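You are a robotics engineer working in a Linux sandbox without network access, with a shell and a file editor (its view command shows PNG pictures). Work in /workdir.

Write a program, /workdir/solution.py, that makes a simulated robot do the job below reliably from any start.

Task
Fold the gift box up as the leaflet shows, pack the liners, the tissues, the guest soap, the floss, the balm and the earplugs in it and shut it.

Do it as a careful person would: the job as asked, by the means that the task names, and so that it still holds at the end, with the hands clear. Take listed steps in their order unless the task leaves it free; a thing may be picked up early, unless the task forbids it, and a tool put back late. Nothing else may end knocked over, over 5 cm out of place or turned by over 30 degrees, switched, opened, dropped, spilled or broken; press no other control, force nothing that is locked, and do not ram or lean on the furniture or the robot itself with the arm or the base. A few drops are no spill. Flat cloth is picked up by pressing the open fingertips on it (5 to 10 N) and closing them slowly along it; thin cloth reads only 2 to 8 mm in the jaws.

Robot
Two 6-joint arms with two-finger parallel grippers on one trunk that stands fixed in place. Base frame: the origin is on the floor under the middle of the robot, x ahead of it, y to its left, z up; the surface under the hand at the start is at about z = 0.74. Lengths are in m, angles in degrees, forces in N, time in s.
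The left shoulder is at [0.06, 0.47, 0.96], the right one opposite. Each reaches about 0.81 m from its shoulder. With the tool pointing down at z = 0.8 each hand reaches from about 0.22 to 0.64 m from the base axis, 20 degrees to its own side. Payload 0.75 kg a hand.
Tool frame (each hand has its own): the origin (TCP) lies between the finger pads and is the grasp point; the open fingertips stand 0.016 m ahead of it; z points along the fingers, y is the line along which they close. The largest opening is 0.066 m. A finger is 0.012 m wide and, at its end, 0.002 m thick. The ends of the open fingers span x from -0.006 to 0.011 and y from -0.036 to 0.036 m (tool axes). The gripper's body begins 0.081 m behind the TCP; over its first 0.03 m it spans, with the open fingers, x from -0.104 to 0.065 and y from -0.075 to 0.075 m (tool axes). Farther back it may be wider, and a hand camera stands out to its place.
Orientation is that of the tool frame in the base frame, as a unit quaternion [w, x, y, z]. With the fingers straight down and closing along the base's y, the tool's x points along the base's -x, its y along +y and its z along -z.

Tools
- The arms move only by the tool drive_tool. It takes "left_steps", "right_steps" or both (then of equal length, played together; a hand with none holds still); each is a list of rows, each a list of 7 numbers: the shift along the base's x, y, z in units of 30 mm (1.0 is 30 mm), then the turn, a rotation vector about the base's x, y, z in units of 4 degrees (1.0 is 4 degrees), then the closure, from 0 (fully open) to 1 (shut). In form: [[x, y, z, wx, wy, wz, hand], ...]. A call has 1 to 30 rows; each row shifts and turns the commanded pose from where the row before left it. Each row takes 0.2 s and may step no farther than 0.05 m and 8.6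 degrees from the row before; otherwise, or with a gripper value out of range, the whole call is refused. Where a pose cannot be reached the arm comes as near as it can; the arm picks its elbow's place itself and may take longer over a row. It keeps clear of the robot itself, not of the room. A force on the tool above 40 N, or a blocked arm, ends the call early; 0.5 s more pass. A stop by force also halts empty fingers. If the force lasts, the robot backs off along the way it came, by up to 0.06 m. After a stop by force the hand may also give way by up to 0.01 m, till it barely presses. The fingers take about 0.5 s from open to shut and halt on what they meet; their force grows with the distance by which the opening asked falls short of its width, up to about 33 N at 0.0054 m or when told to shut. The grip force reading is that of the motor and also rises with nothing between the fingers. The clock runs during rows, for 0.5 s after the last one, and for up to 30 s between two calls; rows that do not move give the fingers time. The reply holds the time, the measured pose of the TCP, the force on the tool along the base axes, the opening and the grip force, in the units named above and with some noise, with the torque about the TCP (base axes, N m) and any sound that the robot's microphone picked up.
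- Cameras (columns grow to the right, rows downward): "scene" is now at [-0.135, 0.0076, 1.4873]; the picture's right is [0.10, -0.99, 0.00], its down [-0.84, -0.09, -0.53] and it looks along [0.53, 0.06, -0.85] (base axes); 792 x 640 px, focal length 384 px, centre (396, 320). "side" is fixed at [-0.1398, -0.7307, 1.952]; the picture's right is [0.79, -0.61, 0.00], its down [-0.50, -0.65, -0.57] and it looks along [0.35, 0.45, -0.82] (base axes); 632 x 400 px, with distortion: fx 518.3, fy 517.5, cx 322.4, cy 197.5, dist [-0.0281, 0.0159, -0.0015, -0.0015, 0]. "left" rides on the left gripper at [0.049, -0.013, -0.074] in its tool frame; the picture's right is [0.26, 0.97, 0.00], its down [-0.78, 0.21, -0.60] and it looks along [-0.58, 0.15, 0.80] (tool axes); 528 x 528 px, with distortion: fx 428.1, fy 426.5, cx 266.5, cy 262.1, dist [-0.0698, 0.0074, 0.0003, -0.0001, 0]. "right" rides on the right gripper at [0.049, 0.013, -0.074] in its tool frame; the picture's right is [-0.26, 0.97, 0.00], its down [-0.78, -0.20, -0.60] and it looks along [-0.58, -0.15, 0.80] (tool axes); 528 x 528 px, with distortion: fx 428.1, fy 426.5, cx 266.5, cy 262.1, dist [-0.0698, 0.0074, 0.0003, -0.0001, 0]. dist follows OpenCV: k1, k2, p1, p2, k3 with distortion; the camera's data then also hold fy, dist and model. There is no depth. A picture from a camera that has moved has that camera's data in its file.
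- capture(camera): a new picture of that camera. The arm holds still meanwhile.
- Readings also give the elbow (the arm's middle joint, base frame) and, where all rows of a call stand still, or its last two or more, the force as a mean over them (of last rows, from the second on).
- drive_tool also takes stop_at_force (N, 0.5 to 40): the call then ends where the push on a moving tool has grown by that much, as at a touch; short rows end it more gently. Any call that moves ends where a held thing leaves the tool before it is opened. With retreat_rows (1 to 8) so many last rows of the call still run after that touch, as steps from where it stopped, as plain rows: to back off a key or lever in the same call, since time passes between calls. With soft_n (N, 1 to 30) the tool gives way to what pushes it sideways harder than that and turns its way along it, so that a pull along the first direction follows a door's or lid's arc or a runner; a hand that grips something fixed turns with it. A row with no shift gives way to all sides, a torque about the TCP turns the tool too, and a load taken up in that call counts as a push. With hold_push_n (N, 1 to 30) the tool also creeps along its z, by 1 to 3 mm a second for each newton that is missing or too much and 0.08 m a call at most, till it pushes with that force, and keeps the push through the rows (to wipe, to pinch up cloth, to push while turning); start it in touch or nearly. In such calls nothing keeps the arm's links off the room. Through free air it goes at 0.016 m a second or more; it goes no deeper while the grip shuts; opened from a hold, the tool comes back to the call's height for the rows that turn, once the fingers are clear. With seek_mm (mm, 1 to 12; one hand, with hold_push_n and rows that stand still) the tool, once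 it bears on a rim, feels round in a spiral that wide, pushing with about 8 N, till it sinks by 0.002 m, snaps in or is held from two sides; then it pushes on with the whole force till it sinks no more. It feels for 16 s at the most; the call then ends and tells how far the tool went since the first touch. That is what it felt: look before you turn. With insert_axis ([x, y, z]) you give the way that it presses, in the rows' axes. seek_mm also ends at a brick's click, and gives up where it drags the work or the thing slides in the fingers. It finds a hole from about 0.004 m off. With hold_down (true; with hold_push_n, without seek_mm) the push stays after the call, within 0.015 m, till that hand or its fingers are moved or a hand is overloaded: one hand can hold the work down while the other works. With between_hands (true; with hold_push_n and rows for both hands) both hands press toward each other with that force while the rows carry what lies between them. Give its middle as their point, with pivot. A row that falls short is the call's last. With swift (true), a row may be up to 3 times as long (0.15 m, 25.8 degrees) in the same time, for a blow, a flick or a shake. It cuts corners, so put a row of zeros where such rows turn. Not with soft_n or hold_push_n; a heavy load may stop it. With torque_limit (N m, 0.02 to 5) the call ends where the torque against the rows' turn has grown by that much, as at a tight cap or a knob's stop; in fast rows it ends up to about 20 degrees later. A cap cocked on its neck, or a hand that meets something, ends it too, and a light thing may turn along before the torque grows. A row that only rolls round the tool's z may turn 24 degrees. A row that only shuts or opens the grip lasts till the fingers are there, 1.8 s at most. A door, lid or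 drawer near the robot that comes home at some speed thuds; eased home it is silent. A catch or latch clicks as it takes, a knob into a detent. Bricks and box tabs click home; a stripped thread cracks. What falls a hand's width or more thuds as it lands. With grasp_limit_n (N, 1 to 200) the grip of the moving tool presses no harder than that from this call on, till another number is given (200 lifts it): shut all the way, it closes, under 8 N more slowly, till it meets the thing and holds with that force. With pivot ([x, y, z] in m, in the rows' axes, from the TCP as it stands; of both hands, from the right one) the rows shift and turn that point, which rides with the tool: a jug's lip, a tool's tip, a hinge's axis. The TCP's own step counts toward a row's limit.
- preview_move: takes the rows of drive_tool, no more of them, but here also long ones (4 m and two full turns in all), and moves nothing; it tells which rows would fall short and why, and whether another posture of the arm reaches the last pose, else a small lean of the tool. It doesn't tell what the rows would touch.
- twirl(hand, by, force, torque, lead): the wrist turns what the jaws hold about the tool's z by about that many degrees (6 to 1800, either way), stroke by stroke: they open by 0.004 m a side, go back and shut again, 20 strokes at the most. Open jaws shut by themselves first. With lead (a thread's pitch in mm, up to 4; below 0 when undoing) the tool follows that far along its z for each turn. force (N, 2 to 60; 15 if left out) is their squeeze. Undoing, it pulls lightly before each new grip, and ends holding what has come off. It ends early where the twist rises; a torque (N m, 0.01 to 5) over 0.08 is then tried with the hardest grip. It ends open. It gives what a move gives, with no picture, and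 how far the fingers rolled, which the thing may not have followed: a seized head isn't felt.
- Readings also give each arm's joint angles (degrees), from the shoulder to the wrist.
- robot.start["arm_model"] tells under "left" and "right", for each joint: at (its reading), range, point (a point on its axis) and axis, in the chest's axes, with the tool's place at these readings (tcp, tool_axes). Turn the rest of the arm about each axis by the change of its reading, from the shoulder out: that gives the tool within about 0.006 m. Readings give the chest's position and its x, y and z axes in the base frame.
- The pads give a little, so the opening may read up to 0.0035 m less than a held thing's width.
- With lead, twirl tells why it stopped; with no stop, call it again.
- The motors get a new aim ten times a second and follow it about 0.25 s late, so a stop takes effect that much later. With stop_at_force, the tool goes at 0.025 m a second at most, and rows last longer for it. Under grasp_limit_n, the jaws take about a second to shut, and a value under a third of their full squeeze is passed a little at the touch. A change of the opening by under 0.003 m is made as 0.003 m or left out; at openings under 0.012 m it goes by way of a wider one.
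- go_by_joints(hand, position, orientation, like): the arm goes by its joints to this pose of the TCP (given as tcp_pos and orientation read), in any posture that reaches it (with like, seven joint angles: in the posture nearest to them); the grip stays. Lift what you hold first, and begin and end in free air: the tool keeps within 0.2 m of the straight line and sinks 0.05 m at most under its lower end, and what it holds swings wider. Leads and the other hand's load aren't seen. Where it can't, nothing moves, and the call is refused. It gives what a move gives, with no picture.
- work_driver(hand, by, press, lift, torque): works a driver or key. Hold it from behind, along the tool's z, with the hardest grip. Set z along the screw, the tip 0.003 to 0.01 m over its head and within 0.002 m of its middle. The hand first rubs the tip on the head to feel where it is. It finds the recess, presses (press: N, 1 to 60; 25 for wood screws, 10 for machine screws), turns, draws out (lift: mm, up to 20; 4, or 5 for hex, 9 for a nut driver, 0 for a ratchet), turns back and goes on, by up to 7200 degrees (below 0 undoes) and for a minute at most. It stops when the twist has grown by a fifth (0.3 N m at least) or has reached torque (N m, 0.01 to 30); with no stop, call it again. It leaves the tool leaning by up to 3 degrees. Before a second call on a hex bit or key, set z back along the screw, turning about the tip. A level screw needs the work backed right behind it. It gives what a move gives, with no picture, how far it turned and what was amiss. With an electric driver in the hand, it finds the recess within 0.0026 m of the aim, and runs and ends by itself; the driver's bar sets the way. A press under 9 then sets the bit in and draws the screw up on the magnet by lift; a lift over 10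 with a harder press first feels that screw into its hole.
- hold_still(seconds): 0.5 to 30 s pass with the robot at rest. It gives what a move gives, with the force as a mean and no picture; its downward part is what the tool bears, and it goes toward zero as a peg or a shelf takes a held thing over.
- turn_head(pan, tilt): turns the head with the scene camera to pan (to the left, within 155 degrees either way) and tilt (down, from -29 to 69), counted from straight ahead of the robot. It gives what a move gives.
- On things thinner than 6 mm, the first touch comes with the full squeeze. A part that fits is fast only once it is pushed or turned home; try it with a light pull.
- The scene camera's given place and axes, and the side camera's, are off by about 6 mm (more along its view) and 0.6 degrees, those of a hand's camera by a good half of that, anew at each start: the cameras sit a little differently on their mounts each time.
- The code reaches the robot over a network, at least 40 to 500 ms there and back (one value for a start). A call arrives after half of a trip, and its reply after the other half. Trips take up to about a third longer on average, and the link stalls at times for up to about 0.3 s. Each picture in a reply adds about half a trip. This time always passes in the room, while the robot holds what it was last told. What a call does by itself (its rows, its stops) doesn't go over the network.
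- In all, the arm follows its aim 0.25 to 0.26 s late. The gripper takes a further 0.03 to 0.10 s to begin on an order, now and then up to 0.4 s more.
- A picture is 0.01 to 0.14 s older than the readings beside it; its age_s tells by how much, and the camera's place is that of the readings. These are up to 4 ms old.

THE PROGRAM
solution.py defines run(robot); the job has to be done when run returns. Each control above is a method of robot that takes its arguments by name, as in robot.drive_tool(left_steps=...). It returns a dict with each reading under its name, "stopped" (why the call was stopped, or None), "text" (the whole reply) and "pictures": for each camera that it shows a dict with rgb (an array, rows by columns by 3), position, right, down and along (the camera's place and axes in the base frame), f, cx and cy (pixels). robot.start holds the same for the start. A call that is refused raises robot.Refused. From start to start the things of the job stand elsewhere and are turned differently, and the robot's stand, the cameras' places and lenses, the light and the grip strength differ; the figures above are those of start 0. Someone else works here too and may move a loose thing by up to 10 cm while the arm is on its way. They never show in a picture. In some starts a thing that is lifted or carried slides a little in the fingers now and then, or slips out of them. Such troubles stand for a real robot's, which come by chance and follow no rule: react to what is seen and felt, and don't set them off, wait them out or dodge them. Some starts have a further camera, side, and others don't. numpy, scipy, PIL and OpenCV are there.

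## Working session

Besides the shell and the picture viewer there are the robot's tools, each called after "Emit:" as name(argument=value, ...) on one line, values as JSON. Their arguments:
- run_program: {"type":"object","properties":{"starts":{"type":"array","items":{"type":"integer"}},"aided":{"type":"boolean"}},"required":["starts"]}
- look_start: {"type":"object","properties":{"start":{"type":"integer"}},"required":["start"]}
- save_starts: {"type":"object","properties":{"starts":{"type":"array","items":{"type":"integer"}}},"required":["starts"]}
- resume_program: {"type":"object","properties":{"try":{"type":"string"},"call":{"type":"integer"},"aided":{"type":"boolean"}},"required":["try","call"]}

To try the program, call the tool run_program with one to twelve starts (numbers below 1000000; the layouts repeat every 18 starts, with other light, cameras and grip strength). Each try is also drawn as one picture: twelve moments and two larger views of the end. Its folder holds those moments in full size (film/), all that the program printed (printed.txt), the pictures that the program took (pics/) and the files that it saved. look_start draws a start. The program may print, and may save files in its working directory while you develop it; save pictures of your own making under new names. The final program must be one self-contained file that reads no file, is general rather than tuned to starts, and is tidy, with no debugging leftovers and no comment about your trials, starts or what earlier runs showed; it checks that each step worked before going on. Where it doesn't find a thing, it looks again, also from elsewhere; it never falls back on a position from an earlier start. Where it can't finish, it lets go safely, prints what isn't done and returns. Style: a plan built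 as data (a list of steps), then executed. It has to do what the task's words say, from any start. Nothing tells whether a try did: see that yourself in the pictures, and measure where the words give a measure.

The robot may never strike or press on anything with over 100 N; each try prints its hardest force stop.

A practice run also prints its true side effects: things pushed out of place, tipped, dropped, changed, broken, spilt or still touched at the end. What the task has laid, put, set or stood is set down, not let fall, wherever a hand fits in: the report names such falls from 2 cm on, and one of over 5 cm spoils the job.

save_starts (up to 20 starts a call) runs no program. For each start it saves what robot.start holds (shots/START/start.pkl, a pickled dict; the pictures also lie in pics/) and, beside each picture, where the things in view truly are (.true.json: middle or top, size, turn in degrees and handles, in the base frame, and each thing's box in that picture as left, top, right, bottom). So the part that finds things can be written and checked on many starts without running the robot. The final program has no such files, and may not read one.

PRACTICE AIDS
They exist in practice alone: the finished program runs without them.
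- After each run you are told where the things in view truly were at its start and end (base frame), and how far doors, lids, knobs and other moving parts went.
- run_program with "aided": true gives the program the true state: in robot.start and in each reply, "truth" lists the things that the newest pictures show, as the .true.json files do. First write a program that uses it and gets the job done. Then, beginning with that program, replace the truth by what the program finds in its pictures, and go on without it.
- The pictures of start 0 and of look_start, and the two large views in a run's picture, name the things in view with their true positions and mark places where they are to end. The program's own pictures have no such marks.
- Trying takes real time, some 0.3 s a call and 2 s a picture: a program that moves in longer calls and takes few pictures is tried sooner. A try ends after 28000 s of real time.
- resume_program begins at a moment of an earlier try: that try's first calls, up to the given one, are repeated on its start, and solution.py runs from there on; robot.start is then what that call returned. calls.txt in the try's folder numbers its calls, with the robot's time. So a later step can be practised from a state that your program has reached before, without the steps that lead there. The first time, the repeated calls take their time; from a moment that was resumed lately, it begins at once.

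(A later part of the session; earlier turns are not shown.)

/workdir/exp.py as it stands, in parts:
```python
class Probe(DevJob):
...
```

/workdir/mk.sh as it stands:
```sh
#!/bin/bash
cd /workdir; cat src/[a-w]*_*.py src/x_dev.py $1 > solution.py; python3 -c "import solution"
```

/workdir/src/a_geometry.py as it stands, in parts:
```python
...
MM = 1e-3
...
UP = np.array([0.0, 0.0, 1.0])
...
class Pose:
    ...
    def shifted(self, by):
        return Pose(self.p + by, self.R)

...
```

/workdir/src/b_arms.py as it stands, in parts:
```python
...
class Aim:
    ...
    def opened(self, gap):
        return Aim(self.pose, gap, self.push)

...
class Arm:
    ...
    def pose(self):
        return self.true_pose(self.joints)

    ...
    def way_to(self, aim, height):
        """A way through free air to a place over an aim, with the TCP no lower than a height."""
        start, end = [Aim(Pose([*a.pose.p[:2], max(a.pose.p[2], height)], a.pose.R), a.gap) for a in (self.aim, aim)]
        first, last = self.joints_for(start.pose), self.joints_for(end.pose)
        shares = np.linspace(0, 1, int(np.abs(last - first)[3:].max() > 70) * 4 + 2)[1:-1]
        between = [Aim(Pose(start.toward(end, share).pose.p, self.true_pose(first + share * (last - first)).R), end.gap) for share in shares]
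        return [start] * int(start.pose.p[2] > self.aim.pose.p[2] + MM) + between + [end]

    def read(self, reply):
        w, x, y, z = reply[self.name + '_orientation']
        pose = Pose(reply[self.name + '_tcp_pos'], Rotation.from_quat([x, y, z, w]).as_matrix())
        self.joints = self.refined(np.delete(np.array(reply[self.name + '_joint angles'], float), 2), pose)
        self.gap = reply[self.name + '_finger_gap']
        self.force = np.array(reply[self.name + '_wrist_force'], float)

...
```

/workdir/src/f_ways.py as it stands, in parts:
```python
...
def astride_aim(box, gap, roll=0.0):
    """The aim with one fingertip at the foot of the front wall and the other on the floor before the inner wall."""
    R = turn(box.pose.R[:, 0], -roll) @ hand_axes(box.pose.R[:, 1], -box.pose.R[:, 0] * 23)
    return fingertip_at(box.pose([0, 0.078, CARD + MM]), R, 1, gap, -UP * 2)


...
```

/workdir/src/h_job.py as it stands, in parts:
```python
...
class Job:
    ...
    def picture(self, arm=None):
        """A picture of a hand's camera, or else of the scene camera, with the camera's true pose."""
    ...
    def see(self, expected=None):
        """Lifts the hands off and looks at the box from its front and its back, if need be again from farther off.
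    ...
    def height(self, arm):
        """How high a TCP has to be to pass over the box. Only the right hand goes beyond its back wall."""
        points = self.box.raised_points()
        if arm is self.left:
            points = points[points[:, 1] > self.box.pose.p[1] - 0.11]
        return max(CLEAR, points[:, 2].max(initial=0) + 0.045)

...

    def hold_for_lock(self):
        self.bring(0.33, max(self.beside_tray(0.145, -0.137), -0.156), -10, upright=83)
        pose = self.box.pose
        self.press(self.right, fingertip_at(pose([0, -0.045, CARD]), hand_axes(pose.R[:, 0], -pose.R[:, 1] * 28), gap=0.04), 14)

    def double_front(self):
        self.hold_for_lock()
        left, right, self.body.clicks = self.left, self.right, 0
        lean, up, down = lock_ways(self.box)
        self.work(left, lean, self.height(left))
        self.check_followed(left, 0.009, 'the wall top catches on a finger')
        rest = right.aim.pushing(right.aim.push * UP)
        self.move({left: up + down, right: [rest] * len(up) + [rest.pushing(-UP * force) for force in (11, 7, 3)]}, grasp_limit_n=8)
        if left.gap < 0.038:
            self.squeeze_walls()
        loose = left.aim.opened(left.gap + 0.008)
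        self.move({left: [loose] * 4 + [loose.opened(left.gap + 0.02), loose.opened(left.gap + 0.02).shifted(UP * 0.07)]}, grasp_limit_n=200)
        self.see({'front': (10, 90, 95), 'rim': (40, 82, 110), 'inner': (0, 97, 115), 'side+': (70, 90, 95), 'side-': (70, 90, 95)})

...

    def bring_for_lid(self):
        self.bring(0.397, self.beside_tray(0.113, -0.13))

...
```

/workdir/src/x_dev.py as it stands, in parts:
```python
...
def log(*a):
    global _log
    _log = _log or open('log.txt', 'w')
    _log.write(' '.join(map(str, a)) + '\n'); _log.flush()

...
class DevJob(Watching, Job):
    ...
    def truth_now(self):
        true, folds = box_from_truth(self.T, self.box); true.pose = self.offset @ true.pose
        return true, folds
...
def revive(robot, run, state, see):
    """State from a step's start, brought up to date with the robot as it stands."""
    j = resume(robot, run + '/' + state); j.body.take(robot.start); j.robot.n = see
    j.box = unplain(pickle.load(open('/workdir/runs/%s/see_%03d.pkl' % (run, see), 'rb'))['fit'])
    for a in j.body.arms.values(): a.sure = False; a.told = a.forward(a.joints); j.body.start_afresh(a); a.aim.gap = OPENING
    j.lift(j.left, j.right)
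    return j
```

```bash
cd /workdir && cat src/c_box.py src/e_hands.py; ls; ls tries 2>/dev/null | tail -12
```

```text
# ----------------------------------------------------------------- the box
# Box frame: origin on the table under the floor's middle, y toward the front wall, z up.
# Side +1 is the one at +x. Outlines are those of the flat blank, in mm.

CARD = 3 * MM
HALF_WIDTH, HALF_DEPTH, HEIGHT = 101.5 * MM, 76.5 * MM, 51 * MM


def mirrored(half):
    return half + [(-x, y) for x, y in half[::-1]]


def make_panels():
    """Each panel's parent, a point on its crease, the crease's axis, and its outline."""
    panels = {
        'floor': (None, (0, 0), (1, 0), mirrored([(101.5, -76.5), (101.5, 76.5)])),
        'front': ('floor', (0, 76.5), (1, 0), mirrored([(103, 76.5), (103, 126.8)])),
        'rim': ('front', (0, 126.8), (1, 0), mirrored([(99, 126.8), (99, 133.3)])),
        'inner': ('rim', (0, 133.3), (1, 0), mirrored([(99, 133.3), (96.1, 182.3), (73.5, 182.3), (72, 185.3),
                                                       (40, 185.3), (38.5, 182.3)])),
        'back': ('floor', (0, -76.5), (-1, 0), mirrored([(102.5, -127), (102.5, -76.5)])),
        'lid': ('back', (0, -127), (-1, 0), mirrored([(98, -270.5), (98, -127)])),
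        'flap': ('lid', (0, -270.5), (-1, 0), mirrored([(80.8, -312.3), (93, -270.5)])),
    }
    for s, sign in ((1, '+'), (-1, '-')):
        def half(outline):
            return [(s * x, y) for x, y in outline][::s]
        panels['side' + sign] = ('floor', (s * 101.5, 0), (0, -s), half([(101.5, -73.5), (152, -73.5), (152, 73.5), (101.5, 73.5)]))
        panels['front ear' + sign] = ('side' + sign, (0, 73.5), (1, 0),
                                      half([(105, 73.5), (150.1, 73.5), (150.1, 113.7), (140, 133.8), (105, 133.8)]))
        panels['back ear' + sign] = ('side' + sign, (0, -73.5), (-1, 0),
                                     half([(105, -131), (140, -131), (150.1, -111), (150.1, -73.5), (105, -73.5)]))
        panels['wing' + sign] = ('lid', (s * 98, 0), (0, -s), half([(98, -263), (139.5, -247.2), (139.5, -180), (131.5, -162.5),
                                                                    (122, -147), (112, -137.3), (98, -131.5)]))
    return {name: (parent, np.array([*point, 0]) * MM + UP * CARD / 2, np.array([*axis, 0.0]),
                   np.c_[np.array(outline) * MM, np.full(len(outline), CARD / 2)])
            for name, (parent, point, axis, outline) in panels.items()}


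PANELS = make_panels()
SLOTS = [np.array([(37.7, 68.3), (37.7, 72.8), (74.4, 72.8), (74.4, 68.3)])[::s] * [s * MM, MM] for s in (1, -1)]


class Box:
    """Where the box lies and how far each crease is folded."""

    def __init__(self, pose, folds=None):
        self.pose = pose
        self.folds = {name: 0.0 for name in PANELS}
        self.folds.update(folds or {})

    def changed(self, folds):
        return Box(self.pose, {**self.folds, **folds})

    @property
    def slope(self):
        return self.folds['back'] + self.folds['lid']

    def sloped(self, slope):
        """The box with its lid at a slope. Back wall and lid share the bend till the wall meets its ears."""
        back = np.clip(self.folds['back'] + 0.75 * (slope - self.slope), 0, 90)
        return self.changed({'back': back, 'lid': slope - back})

    def frames(self):
        """For each panel, the motion from the flat blank's coordinates to the base frame."""
        frames = {}
        for name, (parent, point, axis, _) in PANELS.items():
            frames[name] = frames[parent] @ about(point, axis, self.folds[name]) if parent else self.pose
        return frames

    def raised_points(self):
        points = np.vstack([frame(PANEL_POINTS[name]) for name, frame in self.frames().items()])
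        return points[points[:, 2] > TABLE + 8 * MM]


def panel_points(outline, pitch=8 * MM):
    """Points all over a panel."""
    low, high = outline.min(0), outline.max(0)
    grid = np.stack(np.meshgrid(span(low[0], high[0], pitch), span(low[1], high[1], pitch), low[2]), -1).reshape(-1, 3)
    contour = (outline[:, :2] / MM).astype(np.float32)
    return grid[[cv2.pointPolygonTest(contour, tuple(point[:2] / MM), True) > -1 for point in grid]]


PANEL_POINTS = {name: panel_points(panel[3]) for name, panel in PANELS.items()}


def flat_mask(resolution, margin=0.04):
    """The flat blank as a picture from above, and the box coordinates of its first pixel."""
    corner = np.array([-0.152, -0.313]) - margin
    size = np.ceil((np.array([0.304, 0.499]) + 2 * margin) / resolution).astype(int)
    mask = np.zeros(size[::-1], np.uint8)
    for _, _, _, outline in PANELS.values():
        cv2.fillPoly(mask, [np.round((outline[:, :2] - corner) / resolution * 16).astype(np.int32)], 1, shift=4)
    return mask, corner


def flat_edges():
    """Points along the flat blank's cut edges, with their outward normals."""
    mask, corner = flat_mask(0.5 * MM)
    points, normals = [], []
    for outline in [panel[3][:, :2] for panel in PANELS.values()] + SLOTS:
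        for a, b in zip(outline, np.roll(outline, -1, 0)):
            length = np.linalg.norm(b - a)
            normal = unit([b[1] - a[1], a[0] - b[0]])
            for along in np.arange(3 * MM, length - 2.9 * MM, 5 * MM):
                point = a + unit(b - a) * along
                column, row = np.round((point + 5 * MM * normal - corner) / (0.5 * MM)).astype(int)
                if not mask[row, column] or any(outline is slot for slot in SLOTS):
                    points.append([*point, CARD])
                    normals.append([*normal, 0])
    return np.array(points), np.array(normals)


FLAT_EDGES = flat_edges()



class Crease:
    """A place on a panel's crease, and the arcs that the panel sweeps about it."""

    def __init__(self, box, name, along=0.0):
        parent, point, axis, _ = PANELS[name]
        frame = box.frames()[parent]
        self.origin = frame(point + np.abs(axis) * along)
        self.axis, self.inward = frame.R @ axis, frame.R[:, 2]
        self.out = np.cross(self.inward, self.axis)

    def radial(self, angle):
        return turn(self.axis, angle) @ self.out

    def tangent(self, angle):
        return turn(self.axis, angle) @ self.inward

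    def outside(self, angle, radius):
        """A point on the panel's outer face."""
        return self.origin + radius * self.radial(angle) - CARD / 2 * self.tangent(angle)

# ------------------------------------------------------------ hand postures

TIP_WIDTH, TIP_THICKNESS = 9.6 * MM, 2 * MM


def hand_axes(closing, lean=(0, 0, 0)):
    """Tool axes: closing along a level direction, the wrist leaning by a level vector of so many degrees."""
    closing = unit(closing)
    upright = np.array([np.cross(closing, -UP), closing, -UP]).T
    return from_vector(np.cross(UP, lean)) @ upright


def fingertip_at(point, R, finger=0, gap=0.0, push=(0, 0, 0), flank=0):
    """The aim that has a finger's end over a point, its lowest corner level with it.

    finger is +1 or -1 along the tool's y, flank likewise along its x; 0 means the middle."""
    middle = R @ [FINGERTIP[0] + flank * TIP_WIDTH / 2, finger * gap / 2, FINGERTIP[2]]
    drop = (abs(R[2, 0]) + flank * R[2, 0]) * TIP_WIDTH / 2 + max(0.0, -R[2, 1] * finger if finger else abs(R[2, 1])) * TIP_THICKNESS
    return Aim(Pose(np.asarray(point) - middle + UP * drop, R), gap, push)


def reaching_axes(arm, point, least=0.0, swing=0.0, flip=1, closing=None):
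    """Tool axes that lean toward the arm's shoulder, or so many degrees beside it, just enough to reach a point."""
    inward = rot_z(swing) @ unit((arm.shoulder - point) * [1, 1, 0])
    for lean in np.arange(least, 50.0, 1.5):
        R = hand_axes(flip * (np.cross(inward, UP) if closing is None else closing), inward * lean)
        pose = fingertip_at(point, R).pose
        if arm.slack(pose) > 0.02 and arm.joints_for(pose)[1] < JOINT_RANGE[1, 1] - 3:
            break
    return R


# The gripper's rail, depth camera, hand camera and wrist, as ranges along the tool's axes.
GRIPPER = np.array([[[-25, 25], [-75, 75], [-111, -81]], [[-104, 0], [-25, 25], [-140, -81]],
                    [[0, 65], [-30, 30], [-110, -62]], [[-35, 35], [-45, 45], [-230, -111]]]) * MM
GRIPPER_POINTS = np.vstack([np.stack(np.meshgrid(*[span(*extent, 0.015) for extent in part]), -1).reshape(-1, 3) for part in GRIPPER])


def hand_points(aim):
    """Points all over a gripper and its fingers."""
    fingers = [[x, s * (aim.gap / 2 + y), FINGERTIP[2] - h] for h in np.arange(0, 0.098, 0.008) for s in (1, -1)
               for x in (max(-0.002 - 0.371 * h, -0.018), min(0.0074 + 0.2 * h, 0.018)) for y in (0, TIP_THICKNESS + 0.43 * h)]
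    return aim.pose(np.vstack([GRIPPER_POINTS, fingers]))


def deck_clearance(points):
    return np.hypot(np.maximum(points[:, 0] - DECK_FRONT, 0), np.maximum(points[:, 2] - DECK_TOP, 0)).min()


def aim_of(leg):
    return leg[0] if isinstance(leg, tuple) else leg


def holding_aim(arm, spots, other_way, card):
    """Of the ways to press with both fingertips on one of the spots, each given with the widest gap
    that it allows, one that keeps clear of the other hand and the raised card."""
    other = cKDTree(np.vstack([hand_points(aim_of(leg)) for leg in other_way]))
    card = cKDTree(card) if len(card) else other
    best = (-np.inf, None)
    for rank, (spot, gap) in enumerate(spots):
        for swing, flip, least in itertools.product((0, -15, 15, -30, 30, -50, 50), (1, -1), (12, 24, 36)):
            aim = fingertip_at(spot, reaching_axes(arm, spot, least, swing, flip), gap=gap)
            if not arm.follows([aim, aim.shifted(UP * 0.09)]):
                continue
            points = hand_points(aim)
            room = min(other.query(points, distance_upper_bound=0.04)[0].min() / 0.035,
                       card.query(np.vstack([points, points + UP * 0.03]), distance_upper_bound=0.02)[0].min() / 0.013,
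                       deck_clearance(points) / 0.015, (points[:len(GRIPPER_POINTS), 2].min() - TABLE) / 0.025, 1.0)
            score = room - 0.03 * rank - 0.0005 * abs(swing) - 0.02 * (flip < 0) - 0.001 * least
            if score > best[0]:
                best = (score, aim)
    if best[0] < 0:
        raise Trouble('the box cannot be held where it lies')
    return best[1]


def viewing_aim(arm, target, heading, distance, slant=28):
    """The aim at which a hand's camera sees a point just past the open fingertips, as steeply as the arm's reach allows."""
    level = rot_z(heading) @ [1, 0, 0]
    right = np.cross(UP, level)
    for farther, slant in itertools.product((1.0, 1.3, 1.6), np.arange(slant, 64, 2.0)):
        along = turn(right, -slant) @ -UP
        camera = Pose(target - farther * distance * (turn(right, -9) @ along), np.array([right, np.cross(along, right), along]).T)
        pose = camera @ arm.mount().inverse()
        if arm.slack(pose) > 0.015 and arm.reaches(pose):
            break
    return Aim(pose, OPENING)


def survey_aims(arm, blank, pictures, count=7):
    """Well-spread postures from which a hand's camera sees the flat blank, till there are pictures enough."""
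    chance = np.random.default_rng(1)
    for _ in range(20000):
        R = from_vector(np.r_[chance.uniform(-40, 40, 2), 0]) @ rot_z(chance.uniform(-90, 90) - arm.side * 30) @ DOWN
        camera = Pose(R=R) @ arm.mount()
        target = blank([chance.uniform(-0.07, 0.07), chance.uniform(0.05, 0.13), 0])
        aim = Aim(Pose(target - camera.R[:, 2] * (chance.uniform(0.2, 0.33) if len(pictures) > 1 else 0.34) - camera.p, R), OPENING)
        tcp, wrist, q = aim.pose.p, aim.backed(WRIST_TO_TCP).pose.p, arm.inverse(aim.pose)
        easy = q[2] > 35 and abs(q[3]) < 70 and 25 < q[4] < 112 and abs(q[5]) < 130
        free = tcp[2] > TABLE + 0.09 and 0.28 < tcp[0] < 0.47 and 0.27 < wrist[0] < 0.5
        if camera.R[2, 2] < -0.65 and easy and free and arm.reaches(aim.pose) and deck_clearance(hand_points(aim)) > 0.035:
            yield aim
        if len(pictures) >= count:
            return
allv.pkl
cal_003_start13.pkl
cal_003_start16.pkl
cal_003_start6.pkl
dev.py
exp.py
kin.py
l1
lg
lib0.py
mc.py
mk.sh
o1.txt
o2.txt
off.py
pics
probe.py
pv.py
runs
sheet.py
shots
show.py
solution.py
src
src_old
start0
t1.py
t10.py
t11.py
t12.py
t13.py
t14.py
t15.py
t16.py
t2.py
t20.py
t21.py
t22.py
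t23.py
t24.py
t25.py
t26.py
t27.py
t28.py
t3.py
t30.py
t31.py
t4.py
t40.py
t41.py
t42.py
t43.py
t44.py
t45.py
t46.py
t47.py
t48.py
t49.py
t5.py
t50.py
t51.py
t52.py
t53.py
t54.py
t55.py
t56.py
t6.py
t7.py
t8.py
t9.py
v
```

```bash
cd /workdir && cat lg; ls runs | tail -15; grep -h -A14 "^== 11" runs/105_start*/log.txt | cut -c1-200; cat runs/106*/log.txt runs/107*/log.txt | cut -c1-200
```

```text
#!/bin/bash
# lg [n newest runs]: short logs
for d in $(ls -d /workdir/runs/* | sort | tail -${1:-1}); do echo "#### $(basename $d)"; grep -v '^   \[' $d/log.txt | sed -e 's/; the commanded pose is now the measured one//' -e 's/ (the readings are from after the stop)//' -e 's/the force on the tool passed its limit/FORCE/' | sed -e 's/an arm was stopped/STOP/' | awk '/^==/{printf "\n%s %s %s:", $1,$2,$NF; next} {sub(/^ +see /," | "); printf "%s", $0} END{print ""}' | tr -s ' ' | cut -c1-${W:-900}; done
102_start1
102_start2
102_start3
102_start4
103_start5
104_start26
104_start35
104_start41
104_start45
105_start26
105_start38
105_start41
105_start45
106_start45
107_start45
== 11 press the inner wall down till its tabs click (#222)
  see #233 t644 q0.94 330,-138,-10 
    ~lock #238 e[1 0 0] F[-5 11  5] g64 [2 0] 0 inner 6 rim 99 front 40 fe+ 88 fe- 88 
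    ~lock #240 e[5 4 1] F[-5 20 11] g42 [2 1] 0 front 74 rim 81 inner 3 fe- 89 fe+ 89 
    g41.5
    g42.7
    g43.0
    g43.0
    g43.0
    g42.7
    g43.0
    g43.0
   #256 drive_tool: stopped in row 8 (left hand): the held thing left the tool; the commanded pose is now the measured one
   #257 drive_tool: stopped in row 1 (left hand): the held thing left the tool; the commanded pose is now the measured one
  see #266 t712 q0.91 331,-163,-9  front 46 rim 49 inner 3 side+ 91 side- 89
--
== 11 press the inner wall down till its tabs click (#245)
  see #256 t721 q0.94 332,-135,-10 
    ~lock #261 e[0 1 0] F[-6 11  5] g64 [3 1] 0 inner 5 rim 101 front 39 fe+ 86 fe- 86 
   #262 drive_tool: stopped in row 15 (left hand): the held thing left the tool; the commanded pose is now the measured one
    ~lock #264 e[ 6  3 10] F[-5 22  6] g39 [5 0] -1 front 77 rim 70 inner 2 fe- 89 fe+ 89 
    g38.7
    g2.8
    g3.4
   #271 drive_tool: stopped in row 7 (left hand): the held thing left the tool; the commanded pose is now the measured one
  see #280 t776 q0.95 297,-167,-25  front 33 rim 41(50!) inner 11(1!) side+ 89 side- 92
  see #291 t806 q0.95 330,-134,-10  rim 42(50!) inner 10(1!)
    ~lock #296 e[0 1 1] F[-6 11  6] g64 [2 2] 0 rim 81 inner 3 front 62 fe+ 88 fe- 88 
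    ~lock #298 e[-3  0  0] F[-11  24  14] g34 [5 1] -1 inner 51 front 88 rim 97 fe- 90 fe+ 90 
    g11.5
    g8.7
--
== 11 press the inner wall down till its tabs click (#200)
  see #211 t618 q0.91 328,-139,-9 
    ~lock #216 e[ 0  0 -1] F[-5 11  5] g64 [3 2] 0 rim 97 inner 5 front 46 fe+ 89 fe- 89 
    ~lock #218 e[-4  1  0] F[-9 23 12] g35 [6 3] 0 inner 49 front 88 rim 97 fe- 90 fe+ 90 
    g24.4
    g15.1
    g8.7
   #224 drive_tool: heard: click, click
    g9.0
  see #232 t670 q0.92 335,-138,-11  front 90 rim 85 inner 96 side+ 91 fe+ 86 side- 90 fe- 81(90!)
== 12 bend the back wall up (#232)
  see #243 t700 q0.96 398,-134,-0 
  see #257 t746 q0.96 399,-135,0  back 32 lid 4(0!)
== 13 fold the far wing in (#257)
    ~roll #265 e[-1  0  3] F[-1  0 -5] g30 [0 2] 0  
--
== 11 press the inner wall down till its tabs click (#197)
  see #208 t582 q0.92 332,-153,-10 
    ~lock #213 e[5 2 1] F[-8 19  8] g66 [ 2 -1] 0 inner 1 rim 80 front 18 fe+ 89 fe- 88 
   #214 drive_tool: stopped in row 22 (left hand): the force on the tool passed its limit at 40 N (the readings are from after the stop); the commanded pose is now the measured one
press the inner wall down till its tabs click: an arm was stopped: stopped in row 22 (left hand): the force on the tool passed its limit at 40 N (the readings are from after the stop); the commanded p
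  see #225 t623 q0.89 5s 337,-151,-10  front 42 rim 50(60!) inner 12(0!) side+ 85 side- 83
  see #236 t655 q0.89 329,-154,-10  rim 49(60!) inner 12(0!) side+ 90
    ~lock #241 e[-1  0  0] F[-5 10  6] g64 [2 1] 0 rim 85 inner 3 front 58 fe+ 90 fe- 89 
    ~lock #243 e[-4  1  0] F[-9 22 12] g35 [4 1] 0 inner 50 front 88 rim 98 fe- 90 fe+ 90 
    g20.2
    g10.1
    g8.6
  see #256 t705 q0.87 334,-154,-11  front 90 rim 91(70!) inner 95(108!) side+ 91 fe+ 96 side- 92 fe- 96(90!)
   #260 drive_tool: stopped in row 6 (left hand): the force on the tool passed its limit at 48 N (the readings are from after the stop); the commanded pose is now the measured one
press the inner wall down till its tabs click: an arm was stopped: stopped in row 6 (left hand): the force on the tool passed its limit at 48 N (the readings are from after the stop); the commanded po
== 11 stand the front wall up and turn the inner wall down (#210)
    ~k4 #215 e[0 1 0] F[-6  7  6] g36 [2 1] 0 front 21 rim 74 inner 3 fe+ 89 fe- 88 
    ~k6 #217 e[0 1 0] F[-6  9  7] g48 [2 0] 0 front 31 rim 79 inner 3 fe+ 89 fe- 88 
    ~k8 #219 e[0 0 0] F[-4  8  6] g55 [2 1] 0 front 40 rim 85 inner 4 fe+ 89 fe- 88 
    ~k10 #221 e[0 1 0] F[-5 10  6] g58 [2 0] 0 front 49 rim 93 inner 4 fe+ 89 fe- 88 
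    ~k3 #223 e[1 1 0] F[ 2  1 -7] g44 [2 1] 0 front 47 rim 94 inner 5 fe+ 89 fe- 88 
    ~k7 #225 e[1 1 1] F[-6 14  6] g48 [2 1] 0 front 66 rim 78 inner 4 fe+ 89 fe- 88 
    ~k10 #227 e[1 1 2] F[-6 13  6] g56 [2 1] 0 front 86 rim 60 inner 2 fe+ 89 fe- 89 
    ~k14 #229 e[ 0  2 -5] F[-8 15  4] g53 [2 1] 0 front 87 rim 94 inner 5 fe+ 90 fe- 89 
    ~k17 #231 e[  0   4 -11] F[-6 14  6] g53 [2 1] 0 front 88 rim 98 inner 26 fe+ 90 fe- 90 
    ~k99 #233 e[-4  0  0] F[-2  3 10] g38 [5 1] 0 front 88 rim 97 inner 46 fe+ 90 fe- 90 
    g20.9
    g11.5
    g8.6
    g8.6
  see #247 t641 q0.91 337,-153,-11  front 90 rim 64(70!) inner 115(108!) side+ 91 fe+ 95 side- 91 fe- 96(90!)
== 12 press the inner wall down till its tabs click (#247)
    ~lock #249 e[-1  0  2] F[-1  0 24] g0 [1 0] 0 front 90 rim 70 inner 108 fe+ 90 
  see #254 t651 q0.87 335,-152,-11  front 90 rim 85(70!) inner 96(108!)
    ~lock #256 e[0 0 2] F[ 1 -4 27] g0 [0 0] 0 front 90 rim 70 inner 108 fe+ 90 
  see #261 t662 q0.89 334,-151,-10  front 90 rim 85(70!) inner 96(108!) fe- 87
    ~lock #263 e[0 1 2] F[ 2 -5 31] g0 [ 0 -1] 0 front 90 rim 70 inner 107 fe+ 90 
  see #268 t672 q0.87 332,-149,-10  front 90 rim 85(70!) inner 96(108!) fe- 96
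 GAVE UP
    ~lock #215 e[ 0  2 -1] F[-5 11  6] g55 [2 0] 0 front 50 rim 92 inner 4 fe+ 89 fe- 88 
    ~lock #218 e[-3  1  0] F[-10  25  13] g35 [5 1] 0 front 88 rim 97 inner 50 fe+ 90 fe- 90 
  ~shut #220 e[ 0  3 -1] F[  4 -14  -4] g19.8 [ 7 -1] front 88.7 rim 81.4 inner 85.2 front ear+ 89.5 front ear- 89.5 sum 255.3 z 0.741 clicks 0
  ~open #222 e[1 2 0] F[-7 24  8] g22.7 [ 7 -1] front 88.7 rim 86.1 inner 78.0 front ear+ 89.5 front ear- 89.5 sum 252.8 z 0.741 clicks 0
  ~shut #224 e[2 1 0] F[  7 -17  -3] g8.6 [ 8 -1] front 89.9 rim 70.7 inner 109.4 front ear+ 89.6 front ear- 89.6 sum 270.0 z 0.741 clicks 0
  ~roll0 #226 e[1 2 0] F[-7 23  8] g8.3 [ 7 -1] front 89.9 rim 76.3 inner 104.0 front ear+ 89.6 front ear- 89.6 sum 270.2 z 0.741 clicks 0
  ~roll-4 #228 e[2 2 1] F[-9 27  8] g8.6 [ 8 -1] front 90.5 rim 78.6 inner 101.8 front ear+ 90.0 front ear- 90.0 sum 270.9 z 0.741 clicks 0
  ~roll-8 #230 e[2 3 1] F[-7 24  7] g9.0 [ 8 -1] front 90.5 rim 79.0 inner 101.4 front ear+ 89.9 front ear- 89.9 sum 270.9 z 0.741 clicks 0
  ~limit20 #232 e[1 2 0] F[  9 -22  -6] g8.3 [ 8 -1] front 89.7 rim 78.8 inner 101.7 front ear+ 89.6 front ear- 89.6 sum 270.2 z 0.741 clicks 0
  ~limit12 #234 e[1 3 0] F[ 3 -7 -7] g8.6 [ 8 -1] front 89.7 rim 78.9 inner 101.5 front ear+ 89.6 front ear- 89.6 sum 270.1 z 0.741 clicks 0
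  ~limit6 #236 e[1 3 0] F[  8 -17  -7] g9.0 [7 0] front 89.7 rim 78.9 inner 101.4 front ear+ 89.6 front ear- 89.6 sum 270.0 z 0.741 clicks 0
   #237 drive_tool: heard: click, click
  see #243 t639 q0.91 337,-153,-11  front 89 rim 85(81!) inner 96 side+ 91 side- 90 fe- 96(90!)
  ~end #244 e[0 2 1] F[  8 -17   1] g65.9 [0 0] front 89.5 rim 80.9 inner 98.2 front ear- 89.6 sum 268.6 z 0.741 clicks 2
```

```bash
cd /workdir && python3 - <<'E'
import re
s=open('src/h_job.py').read()
old=s[s.index("        if left.gap < 0.038:\n"):s.index("    def bring_for_lid(self):")]
new='''        if left.gap < 0.0385:       # wider, it has the inner wall edge on
            self.squeeze_walls()
        self.leave_walls()

    def press_tabs(self):
        self.hold_for_lock(3)
        astride = astride_aim(self.box, 0.036)
        self.move({self.left: self.left.way_to(astride, self.height(self.left)) + [(astride, 0.01), astride]})
        self.squeeze_walls()
        self.leave_walls()

    def squeeze_walls(self):
        """Works the inner wall's tabs over the floor to their slots. The pads cling to the card, so it goes by stages:
        rolling one way, the hand lifts the tabs along; rolling back, it pushes them home."""
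        arm = self.left
        for stage in range(8):
            gap = arm.gap
            if stage:
                self.move({arm: [arm.aim.opened(gap + 0.003)] * 2 + [astride_aim(self.box, gap + 0.003)] * 2})
            rolls = np.linspace(0, 8 if gap > 0.02 else 4, 5)
            self.move({arm: [astride_aim(self.box, max(gap - 0.003 * k, 0.009), roll).opened(0) for k, roll in enumerate(rolls)]}, grasp_limit_n=200)
            if arm.gap < 0.0095:
                break
        self.move({arm: [astride_aim(self.box, 0.009, roll).opened(0) for roll in (0, 0, 0, -4, -4, -4, -4)]})

    def leave_walls(self):
        arm = self.left
        loose = arm.aim.opened(arm.gap + 0.008)
        self.move({arm: [loose] * 4 + [loose.opened(arm.gap + 0.02), loose.opened(arm.gap + 0.02).shifted(UP * 0.07)]}, grasp_limit_n=200)
        self.see({'front': (10, 90, 95), 'rim': (40, 82, 110), 'inner': (0, 97, 115), 'side+': (70, 90, 95), 'side-': (70, 90, 95)})

'''
s=s.replace(old,new)
s=s.replace("def hold_for_lock(self):","def hold_for_lock(self, force):").replace("gap=0.04), 14)","gap=0.04), force)").replace("        self.hold_for_lock()\n","        self.hold_for_lock(14)\n")
open('src/h_job.py','w').write(s)
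E
cat probe.py > exp.py; cat >> exp.py <<'E'
class P2(Probe):
    skip = False
    def b(self, tag):
        self.T = {}; self.picture(); b, f = self.truth_now(); arm = self.left; I = lambda v: np.round(v).astype(int)
        log('  ~%s #%d e%s F%s g%.1f' % (tag, self.robot.n, I((arm.pose.p - arm.aim.pose.p) / MM), I(arm.force), arm.gap / MM), I((b.pose.p - self.box.pose.p)[:2] / MM), *['%s %.1f' % (n, f[n]) for n in ('front', 'rim', 'inner') if n in f], 'clicks', self.body.clicks)
    def move(self, ways, **o):
        if self.where().endswith('squeeze_walls') and len(ways[self.left]) == 7:
            self.b('before')
            if self.skip: return
            DevJob.move(self, ways, **o); self.b('after'); return
        Probe.move(self, ways, **o)
    def where(self):
        import traceback
        return '/'.join(f.name for f in traceback.extract_stack()[-8:-2] if f.name not in ('run', 'carry_out', '<module>', 'dev_run', 'move'))
def run(robot):
    j = revive(robot, '105_start45', 's11', 208); j.__class__ = P2
    j.skip = True; j.double_front(); j.b('end'); j.skip = False
    for i in range(2):
        if j.locked: break
        j.press_tabs(); j.b('end')
E
./mk.sh exp.py
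```

```text
(no output)
```

Emit:
resume_program(try="105_start45", call=208, aided=true)

```text
start 45: the program ran to its end; ended at 635 s after 24 calls; force stops 0; side effects: none; picture: runs/108_start45/film.png
truly, at the start (base frame, m): gift box middle [0.34, -0.287, 0.741], turned -166.0 degrees; liners middle [0.429, 0.174, 0.757], turned -105.0 degrees; gift box inside top [0.34, -0.289, 0.743], turned -166.0 degrees; tissues middle [0.333, 0.118, 0.757], turned -101.0 degrees; guest soap middle [0.353, 0.194, 0.754], turned -109.0 degrees; floss middle [0.389, 0.023, 0.752], turned 160.0 degrees; balm middle [0.409, 0.098, 0.753], turned 175.0 degrees; earplugs middle [0.313, 0.043, 0.756], turned -103.0 degrees; goods tray middle [0.371, 0.108, 0.746], turned 165.0 degrees; gift box inner wall middle [0.301, -0.134, 0.741], turned to -0.0 degrees (shut 90.0, open 0.0); gift box wall top middle [0.308, -0.161, 0.741], turned to -0.0 degrees (shut 90.0, open 0.0); gift box front wall middle [0.315, -0.188, 0.741], turned to -0.0 degrees (shut 90.0, open 0.0); gift box left front ear middle [0.437, -0.157, 0.741], turned to -0.0 degrees (shut 90.0, open 0.0); gift box left side middle [0.463, -0.256, 0.741], turned to 0.0 degrees (shut 90.0, open 0.0); gift box leaflet middle [0.639, -0.009, 0.873], turned -82.0 degrees; gift box right side middle [0.217, -0.318, 0.741], turned to 0.0 degrees (shut 90.0, open 0.0)
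truly, at the end (base frame, m): gift box middle [0.34, -0.151, 0.741], turned 170.0 degrees; liners middle [0.427, 0.177, 0.757], turned -105.0 degrees; gift box inside top [0.34, -0.153, 0.743], turned 170.0 degrees; tissues middle [0.332, 0.122, 0.757], turned -101.0 degrees; guest soap middle [0.352, 0.198, 0.754], turned -109.0 degrees; floss middle [0.387, 0.026, 0.752], turned 160.0 degrees; balm middle [0.407, 0.102, 0.753], turned 175.0 degrees; earplugs middle [0.311, 0.047, 0.756], turned -103.0 degrees; gift box left back ear middle [0.399, -0.237, 0.766], turned to 88.9 degrees (shut 90.0, open 0.0); gift box wall top middle [0.353, -0.079, 0.792], turned to 80.4 degrees (shut 90.0, open 0.0); gift box right front ear middle [0.282, -0.066, 0.767], turned to 89.6 degrees (shut 90.0, open 0.0); gift box left lid wing middle [0.418, -0.37, 0.742], turned to 0.5 degrees (shut 90.0, open 0.0); gift box front wall middle [0.354, -0.076, 0.767], turned to 89.5 degrees (shut 90.0, open 0.0); gift box inner wall middle [0.352, -0.083, 0.768], turned to 98.6 degrees (shut 90.0, open 0.0); gift box back wall middle [0.322, -0.251, 0.742], turned to 0.0 degrees (shut 90.0, open 0.0); gift box left side middle [0.44, -0.169, 0.767], turned to 90.0 degrees (shut 90.0, open 0.0)
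truly, parts that move: gift box inner wall turns from 90 (shut) to 0 (open) degrees: -0 at the start, -0 to 108.8 on the way, 98.6 at the end; gift box wall top turns from 90 (shut) to 0 (open) degrees: -0 at the start, -0 to 97.3 on the way, 80.4 at the end; gift box front wall turns from 90 (shut) to 0 (open) degrees: -0 at the start, -0 to 89.9 on the way, 89.5 at the end; gift box left front ear turns from 90 (shut) to 0 (open) degrees: -0 at the start, -0 to 89.6 on the way, 89.6 at the end; gift box left side turns from 90 (shut) to 0 (open) degrees: 0 at the start, 0 to 90 on the way, 90 at the end; gift box right side turns from 90 (shut) to 0 (open) degrees: 0 at the start, 0 to 90 on the way, 90 at the end; gift box left back ear turns from 90 (shut) to 0 (open) degrees: 88.9 at the start, 88.9 to 88.9 on the way, 88.9 at the end; gift box right front ear turns from 90 (shut) to 0 (open) degrees: 87.9 at the start, 87.9 to 89.6 on the way, 89.6 at the end
```

```bash
cd /workdir; cat runs/108*/log.txt | cut -c1-200
```

```text
    ~lock #215 e[0 1 0] F[-4 10  6] g55 [2 0] 0 front 50 rim 93 inner 4 fe+ 89 fe- 88 
    ~lock #218 e[-4  1  0] F[-10  26  13] g36 [5 2] 0 front 88 rim 97 inner 49 fe+ 90 fe- 90 
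    g20.5
    g10.8
    g8.6
  ~before #224 e[ 3  2 -1] F[  9 -20  -1] g8.6 [8 0] front 89.9 rim 71.5 inner 108.7 clicks 0
   #225 drive_tool: heard: click, click
  see #231 t633 q0.90 337,-153,-11  front 89 rim 85(80!) inner 96 side+ 91 fe+ 96 side- 91 fe- 96(90!)
  ~end #232 e[0 0 1] F[ 1 -5 -5] g65.9 [0 0] front 89.5 rim 80.4 inner 98.6 clicks 2
```

```bash
cd /workdir && cat probe.py > exp.py; cat >> exp.py <<'E'
class P2(Probe):
    skip = False
    def b(self, tag):
        self.T = {}; self.picture(); b, f = self.truth_now(); arm = self.left; I = lambda v: np.round(v).astype(int)
        log('  ~%s #%d e%s F%s g%.1f' % (tag, self.robot.n, I((arm.pose.p - arm.aim.pose.p) / MM), I(arm.force), arm.gap / MM), I((b.pose.p - self.box.pose.p)[:2] / MM), *['%s %.1f' % (n, f[n]) for n in ('front', 'rim', 'inner') if n in f], 'clicks', self.body.clicks)
    def move(self, ways, **o):
        if self.where().endswith('squeeze_walls') and self.skip and self.left.gap < 0.014: return
        if self.where().endswith('squeeze_walls') and len(ways[self.left]) == 7:
            self.b('before')
            DevJob.move(self, ways, **o); self.b('after'); return
        Probe.move(self, ways, **o)
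        if self.where().endswith('press_tabs'): self.b('astride')
    def where(self):
        import traceback
        return '/'.join(f.name for f in traceback.extract_stack()[-8:-2] if f.name not in ('run', 'carry_out', '<module>', 'dev_run', 'move'))
def run(robot):
    j = revive(robot, '105_start45', 's11', 208); j.__class__ = P2
    j.skip = True; j.double_front(); j.b('end'); j.skip = False
    for i in range(2):
        if j.locked: break
        j.press_tabs(); j.b('end')
E
./mk.sh exp.py
```

```text
(no output)
```

Emit:
resume_program(try="105_start45", call=208, aided=true)

```text
start 45: the program crashed; ended at 645 s after 24 calls; force stops 1, the hardest at 40 N; side effects: care box is still touched; care box roll is still touched; picture: runs/109_start45/film.png
truly, at the start (base frame, m): gift box middle [0.34, -0.287, 0.741], turned -166.0 degrees; liners middle [0.429, 0.174, 0.757], turned -105.0 degrees; gift box inside top [0.34, -0.289, 0.743], turned -166.0 degrees; tissues middle [0.333, 0.118, 0.757], turned -101.0 degrees; guest soap middle [0.353, 0.194, 0.754], turned -109.0 degrees; floss middle [0.389, 0.023, 0.752], turned 160.0 degrees; balm middle [0.409, 0.098, 0.753], turned 175.0 degrees; earplugs middle [0.313, 0.043, 0.756], turned -103.0 degrees; goods tray middle [0.371, 0.108, 0.746], turned 165.0 degrees; gift box inner wall middle [0.301, -0.134, 0.741], turned to -0.0 degrees (shut 90.0, open 0.0); gift box wall top middle [0.308, -0.161, 0.741], turned to -0.0 degrees (shut 90.0, open 0.0); gift box front wall middle [0.315, -0.188, 0.741], turned to -0.0 degrees (shut 90.0, open 0.0); gift box left front ear middle [0.437, -0.157, 0.741], turned to -0.0 degrees (shut 90.0, open 0.0); gift box left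 side middle [0.463, -0.256, 0.741], turned to 0.0 degrees (shut 90.0, open 0.0); gift box leaflet middle [0.639, -0.009, 0.873], turned -82.0 degrees; gift box right side middle [0.217, -0.318, 0.741], turned to 0.0 degrees (shut 90.0, open 0.0)
truly, at the end (base frame, m): gift box middle [0.345, -0.154, 0.741], turned 169.0 degrees; liners middle [0.427, 0.177, 0.757], turned -105.0 degrees; gift box inside top [0.344, -0.155, 0.743], turned 169.0 degrees; tissues middle [0.332, 0.122, 0.757], turned -101.0 degrees; guest soap middle [0.352, 0.198, 0.754], turned -109.0 degrees; floss middle [0.387, 0.027, 0.752], turned 160.0 degrees; balm middle [0.407, 0.102, 0.753], turned 175.0 degrees; earplugs middle [0.311, 0.047, 0.756], turned -103.0 degrees; gift box wall top middle [0.359, -0.082, 0.793], turned to 69.8 degrees (shut 90.0, open 0.0); gift box inner wall middle [0.358, -0.086, 0.769], turned to 108.0 degrees (shut 90.0, open 0.0); gift box back wall middle [0.325, -0.254, 0.742], turned to 0.2 degrees (shut 90.0, open 0.0); gift box front wall middle [0.36, -0.079, 0.767], turned to 89.8 degrees (shut 90.0, open 0.0); gift box left back ear middle [0.402, -0.241, 0.766], turned to 88.9 degrees (shut 90.0, open 0.0); gift box right back ear middle [0.258, -0.211, 0.766], turned to 89.4 degrees (shut 90.0, open 0.0); gift box right front ear middle [0.288, -0.068, 0.767], turned to 89.6 degrees (shut 90.0, open 0.0); gift box left front ear middle [0.43, -0.096, 0.766], turned to 89.6 degrees (shut 90.0, open 0.0)
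truly, parts that move: gift box inner wall turns from 90 (shut) to 0 (open) degrees: -0 at the start, -0 to 109 on the way, 108 at the end; gift box wall top turns from 90 (shut) to 0 (open) degrees: -0 at the start, -0 to 97.4 on the way, 69.8 at the end; gift box front wall turns from 90 (shut) to 0 (open) degrees: -0 at the start, -0 to 89.8 on the way, 89.8 at the end; gift box left front ear turns from 90 (shut) to 0 (open) degrees: -0 at the start, -0 to 89.6 on the way, 89.6 at the end; gift box left side turns from 90 (shut) to 0 (open) degrees: 0 at the start, 0 to 90.1 on the way, 90.1 at the end; gift box right side turns from 90 (shut) to 0 (open) degrees: 0 at the start, 0 to 90 on the way, 90 at the end; gift box left back ear turns from 90 (shut) to 0 (open) degrees: 88.9 at the start, 88.9 to 88.9 on the way, 88.9 at the end; gift box right front ear turns from 90 (shut) to 0 (open) degrees: 87.9 at the start, 87.9 to 89.6 on the way, 89.6 at the end
Traceback (most recent call last):
  File "solution.py", line 2181, in run
    j.press_tabs(); j.b('end')
    ~~~~~~~~~~~~^^
  File "solution.py", line 1758, in press_tabs
    self.move({self.left: self.left.way_to(astride, self.height(self.left)) + [(astride, 0.01), astride]})
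    ~~~~~~~~~^^^^^^^^^^^^^^^^^^^^^^^^^^^^^^^^^^^^^^^^^^^^^^^^^^^^^^^^^^^^^^^^^^^^^^^^^^^^^^^^^^^^^^^^^^^^^
  File "solution.py", line 2171, in move
    Probe.move(self, ways, **o)
    ~~~~~~~~~~^^^^^^^^^^^^^^^^^
  File "solution.py", line 2157, in move
    DevJob.move(self, ways, **o)
    ~~~~~~~~~~~^^^^^^^^^^^^^^^^^
  File "solution.py", line 2062, in move
    self.body.move(ways, **o)
    ~~~~~~~~~~~~~~^^^^^^^^^^^
  File "solution.py", line 333, in move
    stages = self.play(stages, options)
  File "solution.py", line 351, in play
    raise Trouble('an arm was stopped: ' + why)
<run_path>.Trouble: an arm was stopped: stopped in row 25 (left hand): the force on the tool passed its limit at 40 N (the readings are from after the stop); the commanded pose is now the measured one
```

```bash
cd /workdir; cat runs/109*/log.txt | cut -c1-200
```

```text
    ~lock #215 e[1 1 0] F[-4 10  6] g55 [2 0] 0 front 49 rim 93 inner 4 fe+ 89 fe- 88 
    ~lock #218 e[-4  1  0] F[-11  26  13] g36 [5 1] 0 front 88 rim 97 inner 49 fe+ 90 fe- 90 
    g20.5
    g10.4
  see #228 t628 q0.88 336,-153,-11  front 90 rim 85(70!) inner 96(108!) side+ 91 fe+ 97 side- 91 fe- 97(90!)
  ~end #229 e[0 0 2] F[ 2 -6 -4] g65.9 [1 0] front 89.8 rim 69.9 inner 108.2 clicks 0
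   #232 drive_tool: stopped in row 25 (left hand): the force on the tool passed its limit at 40 N (the readings are from after the stop); the commanded pose is now the measured one
```

```bash
cd /workdir && python3 - <<'E'
s=open('src/h_job.py').read()
s=s.replace('''        astride = astride_aim(self.box, 0.036)
        self.move({self.left: self.left.way_to(astride, self.height(self.left)) + [(astride, 0.01), astride]})
''','''        wide = astride_aim(self.box, 0.044).shifted(self.box.pose.R[:, 1] * 0.009)
        self.move({self.left: self.left.way_to(wide, self.height(self.left)) + [(wide, 0.01)] + [astride_aim(self.box, 0.026)] * 3})
''')
open('src/h_job.py','w').write(s)
E
./mk.sh exp.py
```

```text
(no output)
```

Emit:
resume_program(try="105_start45", call=208, aided=true)

```text
start 45: the program ran to its end; ended at 707 s after 55 calls; force stops 0; side effects: none; picture: runs/110_start45/film.png
truly, at the start (base frame, m): gift box middle [0.34, -0.287, 0.741], turned -166.0 degrees; liners middle [0.429, 0.174, 0.757], turned -105.0 degrees; gift box inside top [0.34, -0.289, 0.743], turned -166.0 degrees; tissues middle [0.333, 0.118, 0.757], turned -101.0 degrees; guest soap middle [0.353, 0.194, 0.754], turned -109.0 degrees; floss middle [0.389, 0.023, 0.752], turned 160.0 degrees; balm middle [0.409, 0.098, 0.753], turned 175.0 degrees; earplugs middle [0.313, 0.043, 0.756], turned -103.0 degrees; goods tray middle [0.371, 0.108, 0.746], turned 165.0 degrees; gift box inner wall middle [0.301, -0.134, 0.741], turned to -0.0 degrees (shut 90.0, open 0.0); gift box wall top middle [0.308, -0.161, 0.741], turned to -0.0 degrees (shut 90.0, open 0.0); gift box front wall middle [0.315, -0.188, 0.741], turned to -0.0 degrees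 (shut 90.0, open 0.0); gift box left front ear middle [0.437, -0.157, 0.741], turned to -0.0 degrees (shut 90.0, open 0.0); gift box left side middle [0.463, -0.256, 0.741], turned to 0.0 degrees (shut 90.0, open 0.0); gift box leaflet middle [0.639, -0.009, 0.873], turned -82.0 degrees; gift box right side middle [0.217, -0.318, 0.741], turned to 0.0 degrees (shut 90.0, open 0.0)
truly, at the end (base frame, m): gift box middle [0.344, -0.153, 0.741], turned 169.0 degrees; liners middle [0.427, 0.177, 0.757], turned -105.0 degrees; gift box inside top [0.344, -0.155, 0.743], turned 169.0 degrees; tissues middle [0.332, 0.122, 0.757], turned -101.0 degrees; guest soap middle [0.352, 0.198, 0.754], turned -109.0 degrees; floss middle [0.387, 0.026, 0.752], turned 160.0 degrees; balm middle [0.407, 0.102, 0.753], turned 175.0 degrees; earplugs middle [0.311, 0.047, 0.756], turned -103.0 degrees; gift box left back ear middle [0.402, -0.24, 0.766], turned to 88.7 degrees (shut 90.0, open 0.0); gift box wall top middle [0.358, -0.081, 0.792], turned to 82.2 degrees (shut 90.0, open 0.0); gift box right front ear middle [0.287, -0.067, 0.767], turned to 89.6 degrees (shut 90.0, open 0.0); gift box left lid wing middle [0.419, -0.373, 0.742], turned to 0.5 degrees (shut 90.0, open 0.0); gift box front wall middle [0.359, -0.078, 0.767], turned to 89.5 degrees (shut 90.0, open 0.0); gift box inner wall middle [0.358, -0.085, 0.768], turned to 96.9 degrees (shut 90.0, open 0.0); gift box left side middle [0.444, -0.173, 0.767], turned to 90.0 degrees (shut 90.0, open 0.0); gift box back wall middle [0.324, -0.253, 0.742], turned to 0.0 degrees (shut 90.0, open 0.0)
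truly, parts that move: gift box inner wall turns from 90 (shut) to 0 (open) degrees: -0 at the start, -0 to 110.1 on the way, 96.9 at the end; gift box wall top turns from 90 (shut) to 0 (open) degrees: -0 at the start, -0 to 97.4 on the way, 82.2 at the end; gift box front wall turns from 90 (shut) to 0 (open) degrees: -0 at the start, -0 to 90.5 on the way, 89.5 at the end; gift box left front ear turns from 90 (shut) to 0 (open) degrees: -0 at the start, -0 to 90 on the way, 89.6 at the end; gift box left side turns from 90 (shut) to 0 (open) degrees: 0 at the start, 0 to 90 on the way, 90 at the end; gift box right side turns from 90 (shut) to 0 (open) degrees: 0 at the start, 0 to 89.9 on the way, 89.9 at the end; gift box left back ear turns from 90 (shut) to 0 (open) degrees: 88.9 at the start, 88.7 to 88.9 on the way, 88.7 at the end; gift box right front ear turns from 90 (shut) to 0 (open) degrees: 87.9 at the start, 87.9 to 90 on the way, 89.6 at the end
```

```bash
cd /workdir; cat runs/110*/log.txt | cut -c1-200
```

```text
    ~lock #215 e[ 0  1 -1] F[-4 10  6] g55 [2 0] 0 front 50 rim 92 inner 4 fe+ 89 fe- 88 
    ~lock #218 e[-3  0  0] F[-9 24 12] g36 [5 1] 0 front 88 rim 97 inner 48 fe+ 90 fe- 90 
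    g19.4
    g8.6
  see #228 t629 q0.89 336,-154,-11  front 90 rim 61(70!) inner 116(108!) side+ 91 fe+ 97 side- 91 fe- 96(90!)
  ~end #229 e[0 0 3] F[ 4 -8 -3] g65.9 [0 0] front 89.8 rim 69.8 inner 108.5 clicks 0
  ~astride #233 e[4 0 0] F[ 2 -1  8] g27.0 [ 3 -1] front 89.8 rim 69.7 inner 108.3 clicks 0
    g9.4
  ~before #235 e[ 5  3 -1] F[ 10 -21  -5] g9.4 [ 4 -1] front 89.9 rim 69.9 inner 110.1 clicks 0
  ~after #237 e[3 2 0] F[-7 23  6] g8.6 [3 0] front 90.5 rim 78.1 inner 102.3 clicks 0
  see #244 t666 q0.91 338,-154,-11  front 90 rim 85(80!) inner 96 side+ 91 fe+ 86 side- 90 fe- 96(90!)
  ~end #245 e[1 1 0] F[  8 -18   1] g65.9 [ 0 -1] front 89.5 rim 79.5 inner 99.5 clicks 0
   #248 drive_tool: heard: click, click
  ~astride #249 e[3 1 0] F[ 1 -1 10] g27.0 [3 0] front 89.5 rim 80.3 inner 98.7 clicks 2
    g9.7
    g8.6
  ~before #253 e[3 1 0] F[ 10 -22  -5] g8.6 [ 4 -1] front 89.6 rim 82.1 inner 98.4 clicks 2
  ~after #255 e[2 2 1] F[-7 22  7] g8.6 [ 4 -1] front 90.5 rim 82.4 inner 98.1 clicks 2
  see #262 t705 q0.90 341,-155,-12  front 89 rim 85 inner 96 side+ 91 side- 90 fe- 90
  ~end #263 e[0 1 0] F[  8 -18   2] g65.9 [ 0 -1] front 89.5 rim 82.2 inner 96.9 clicks 2
```

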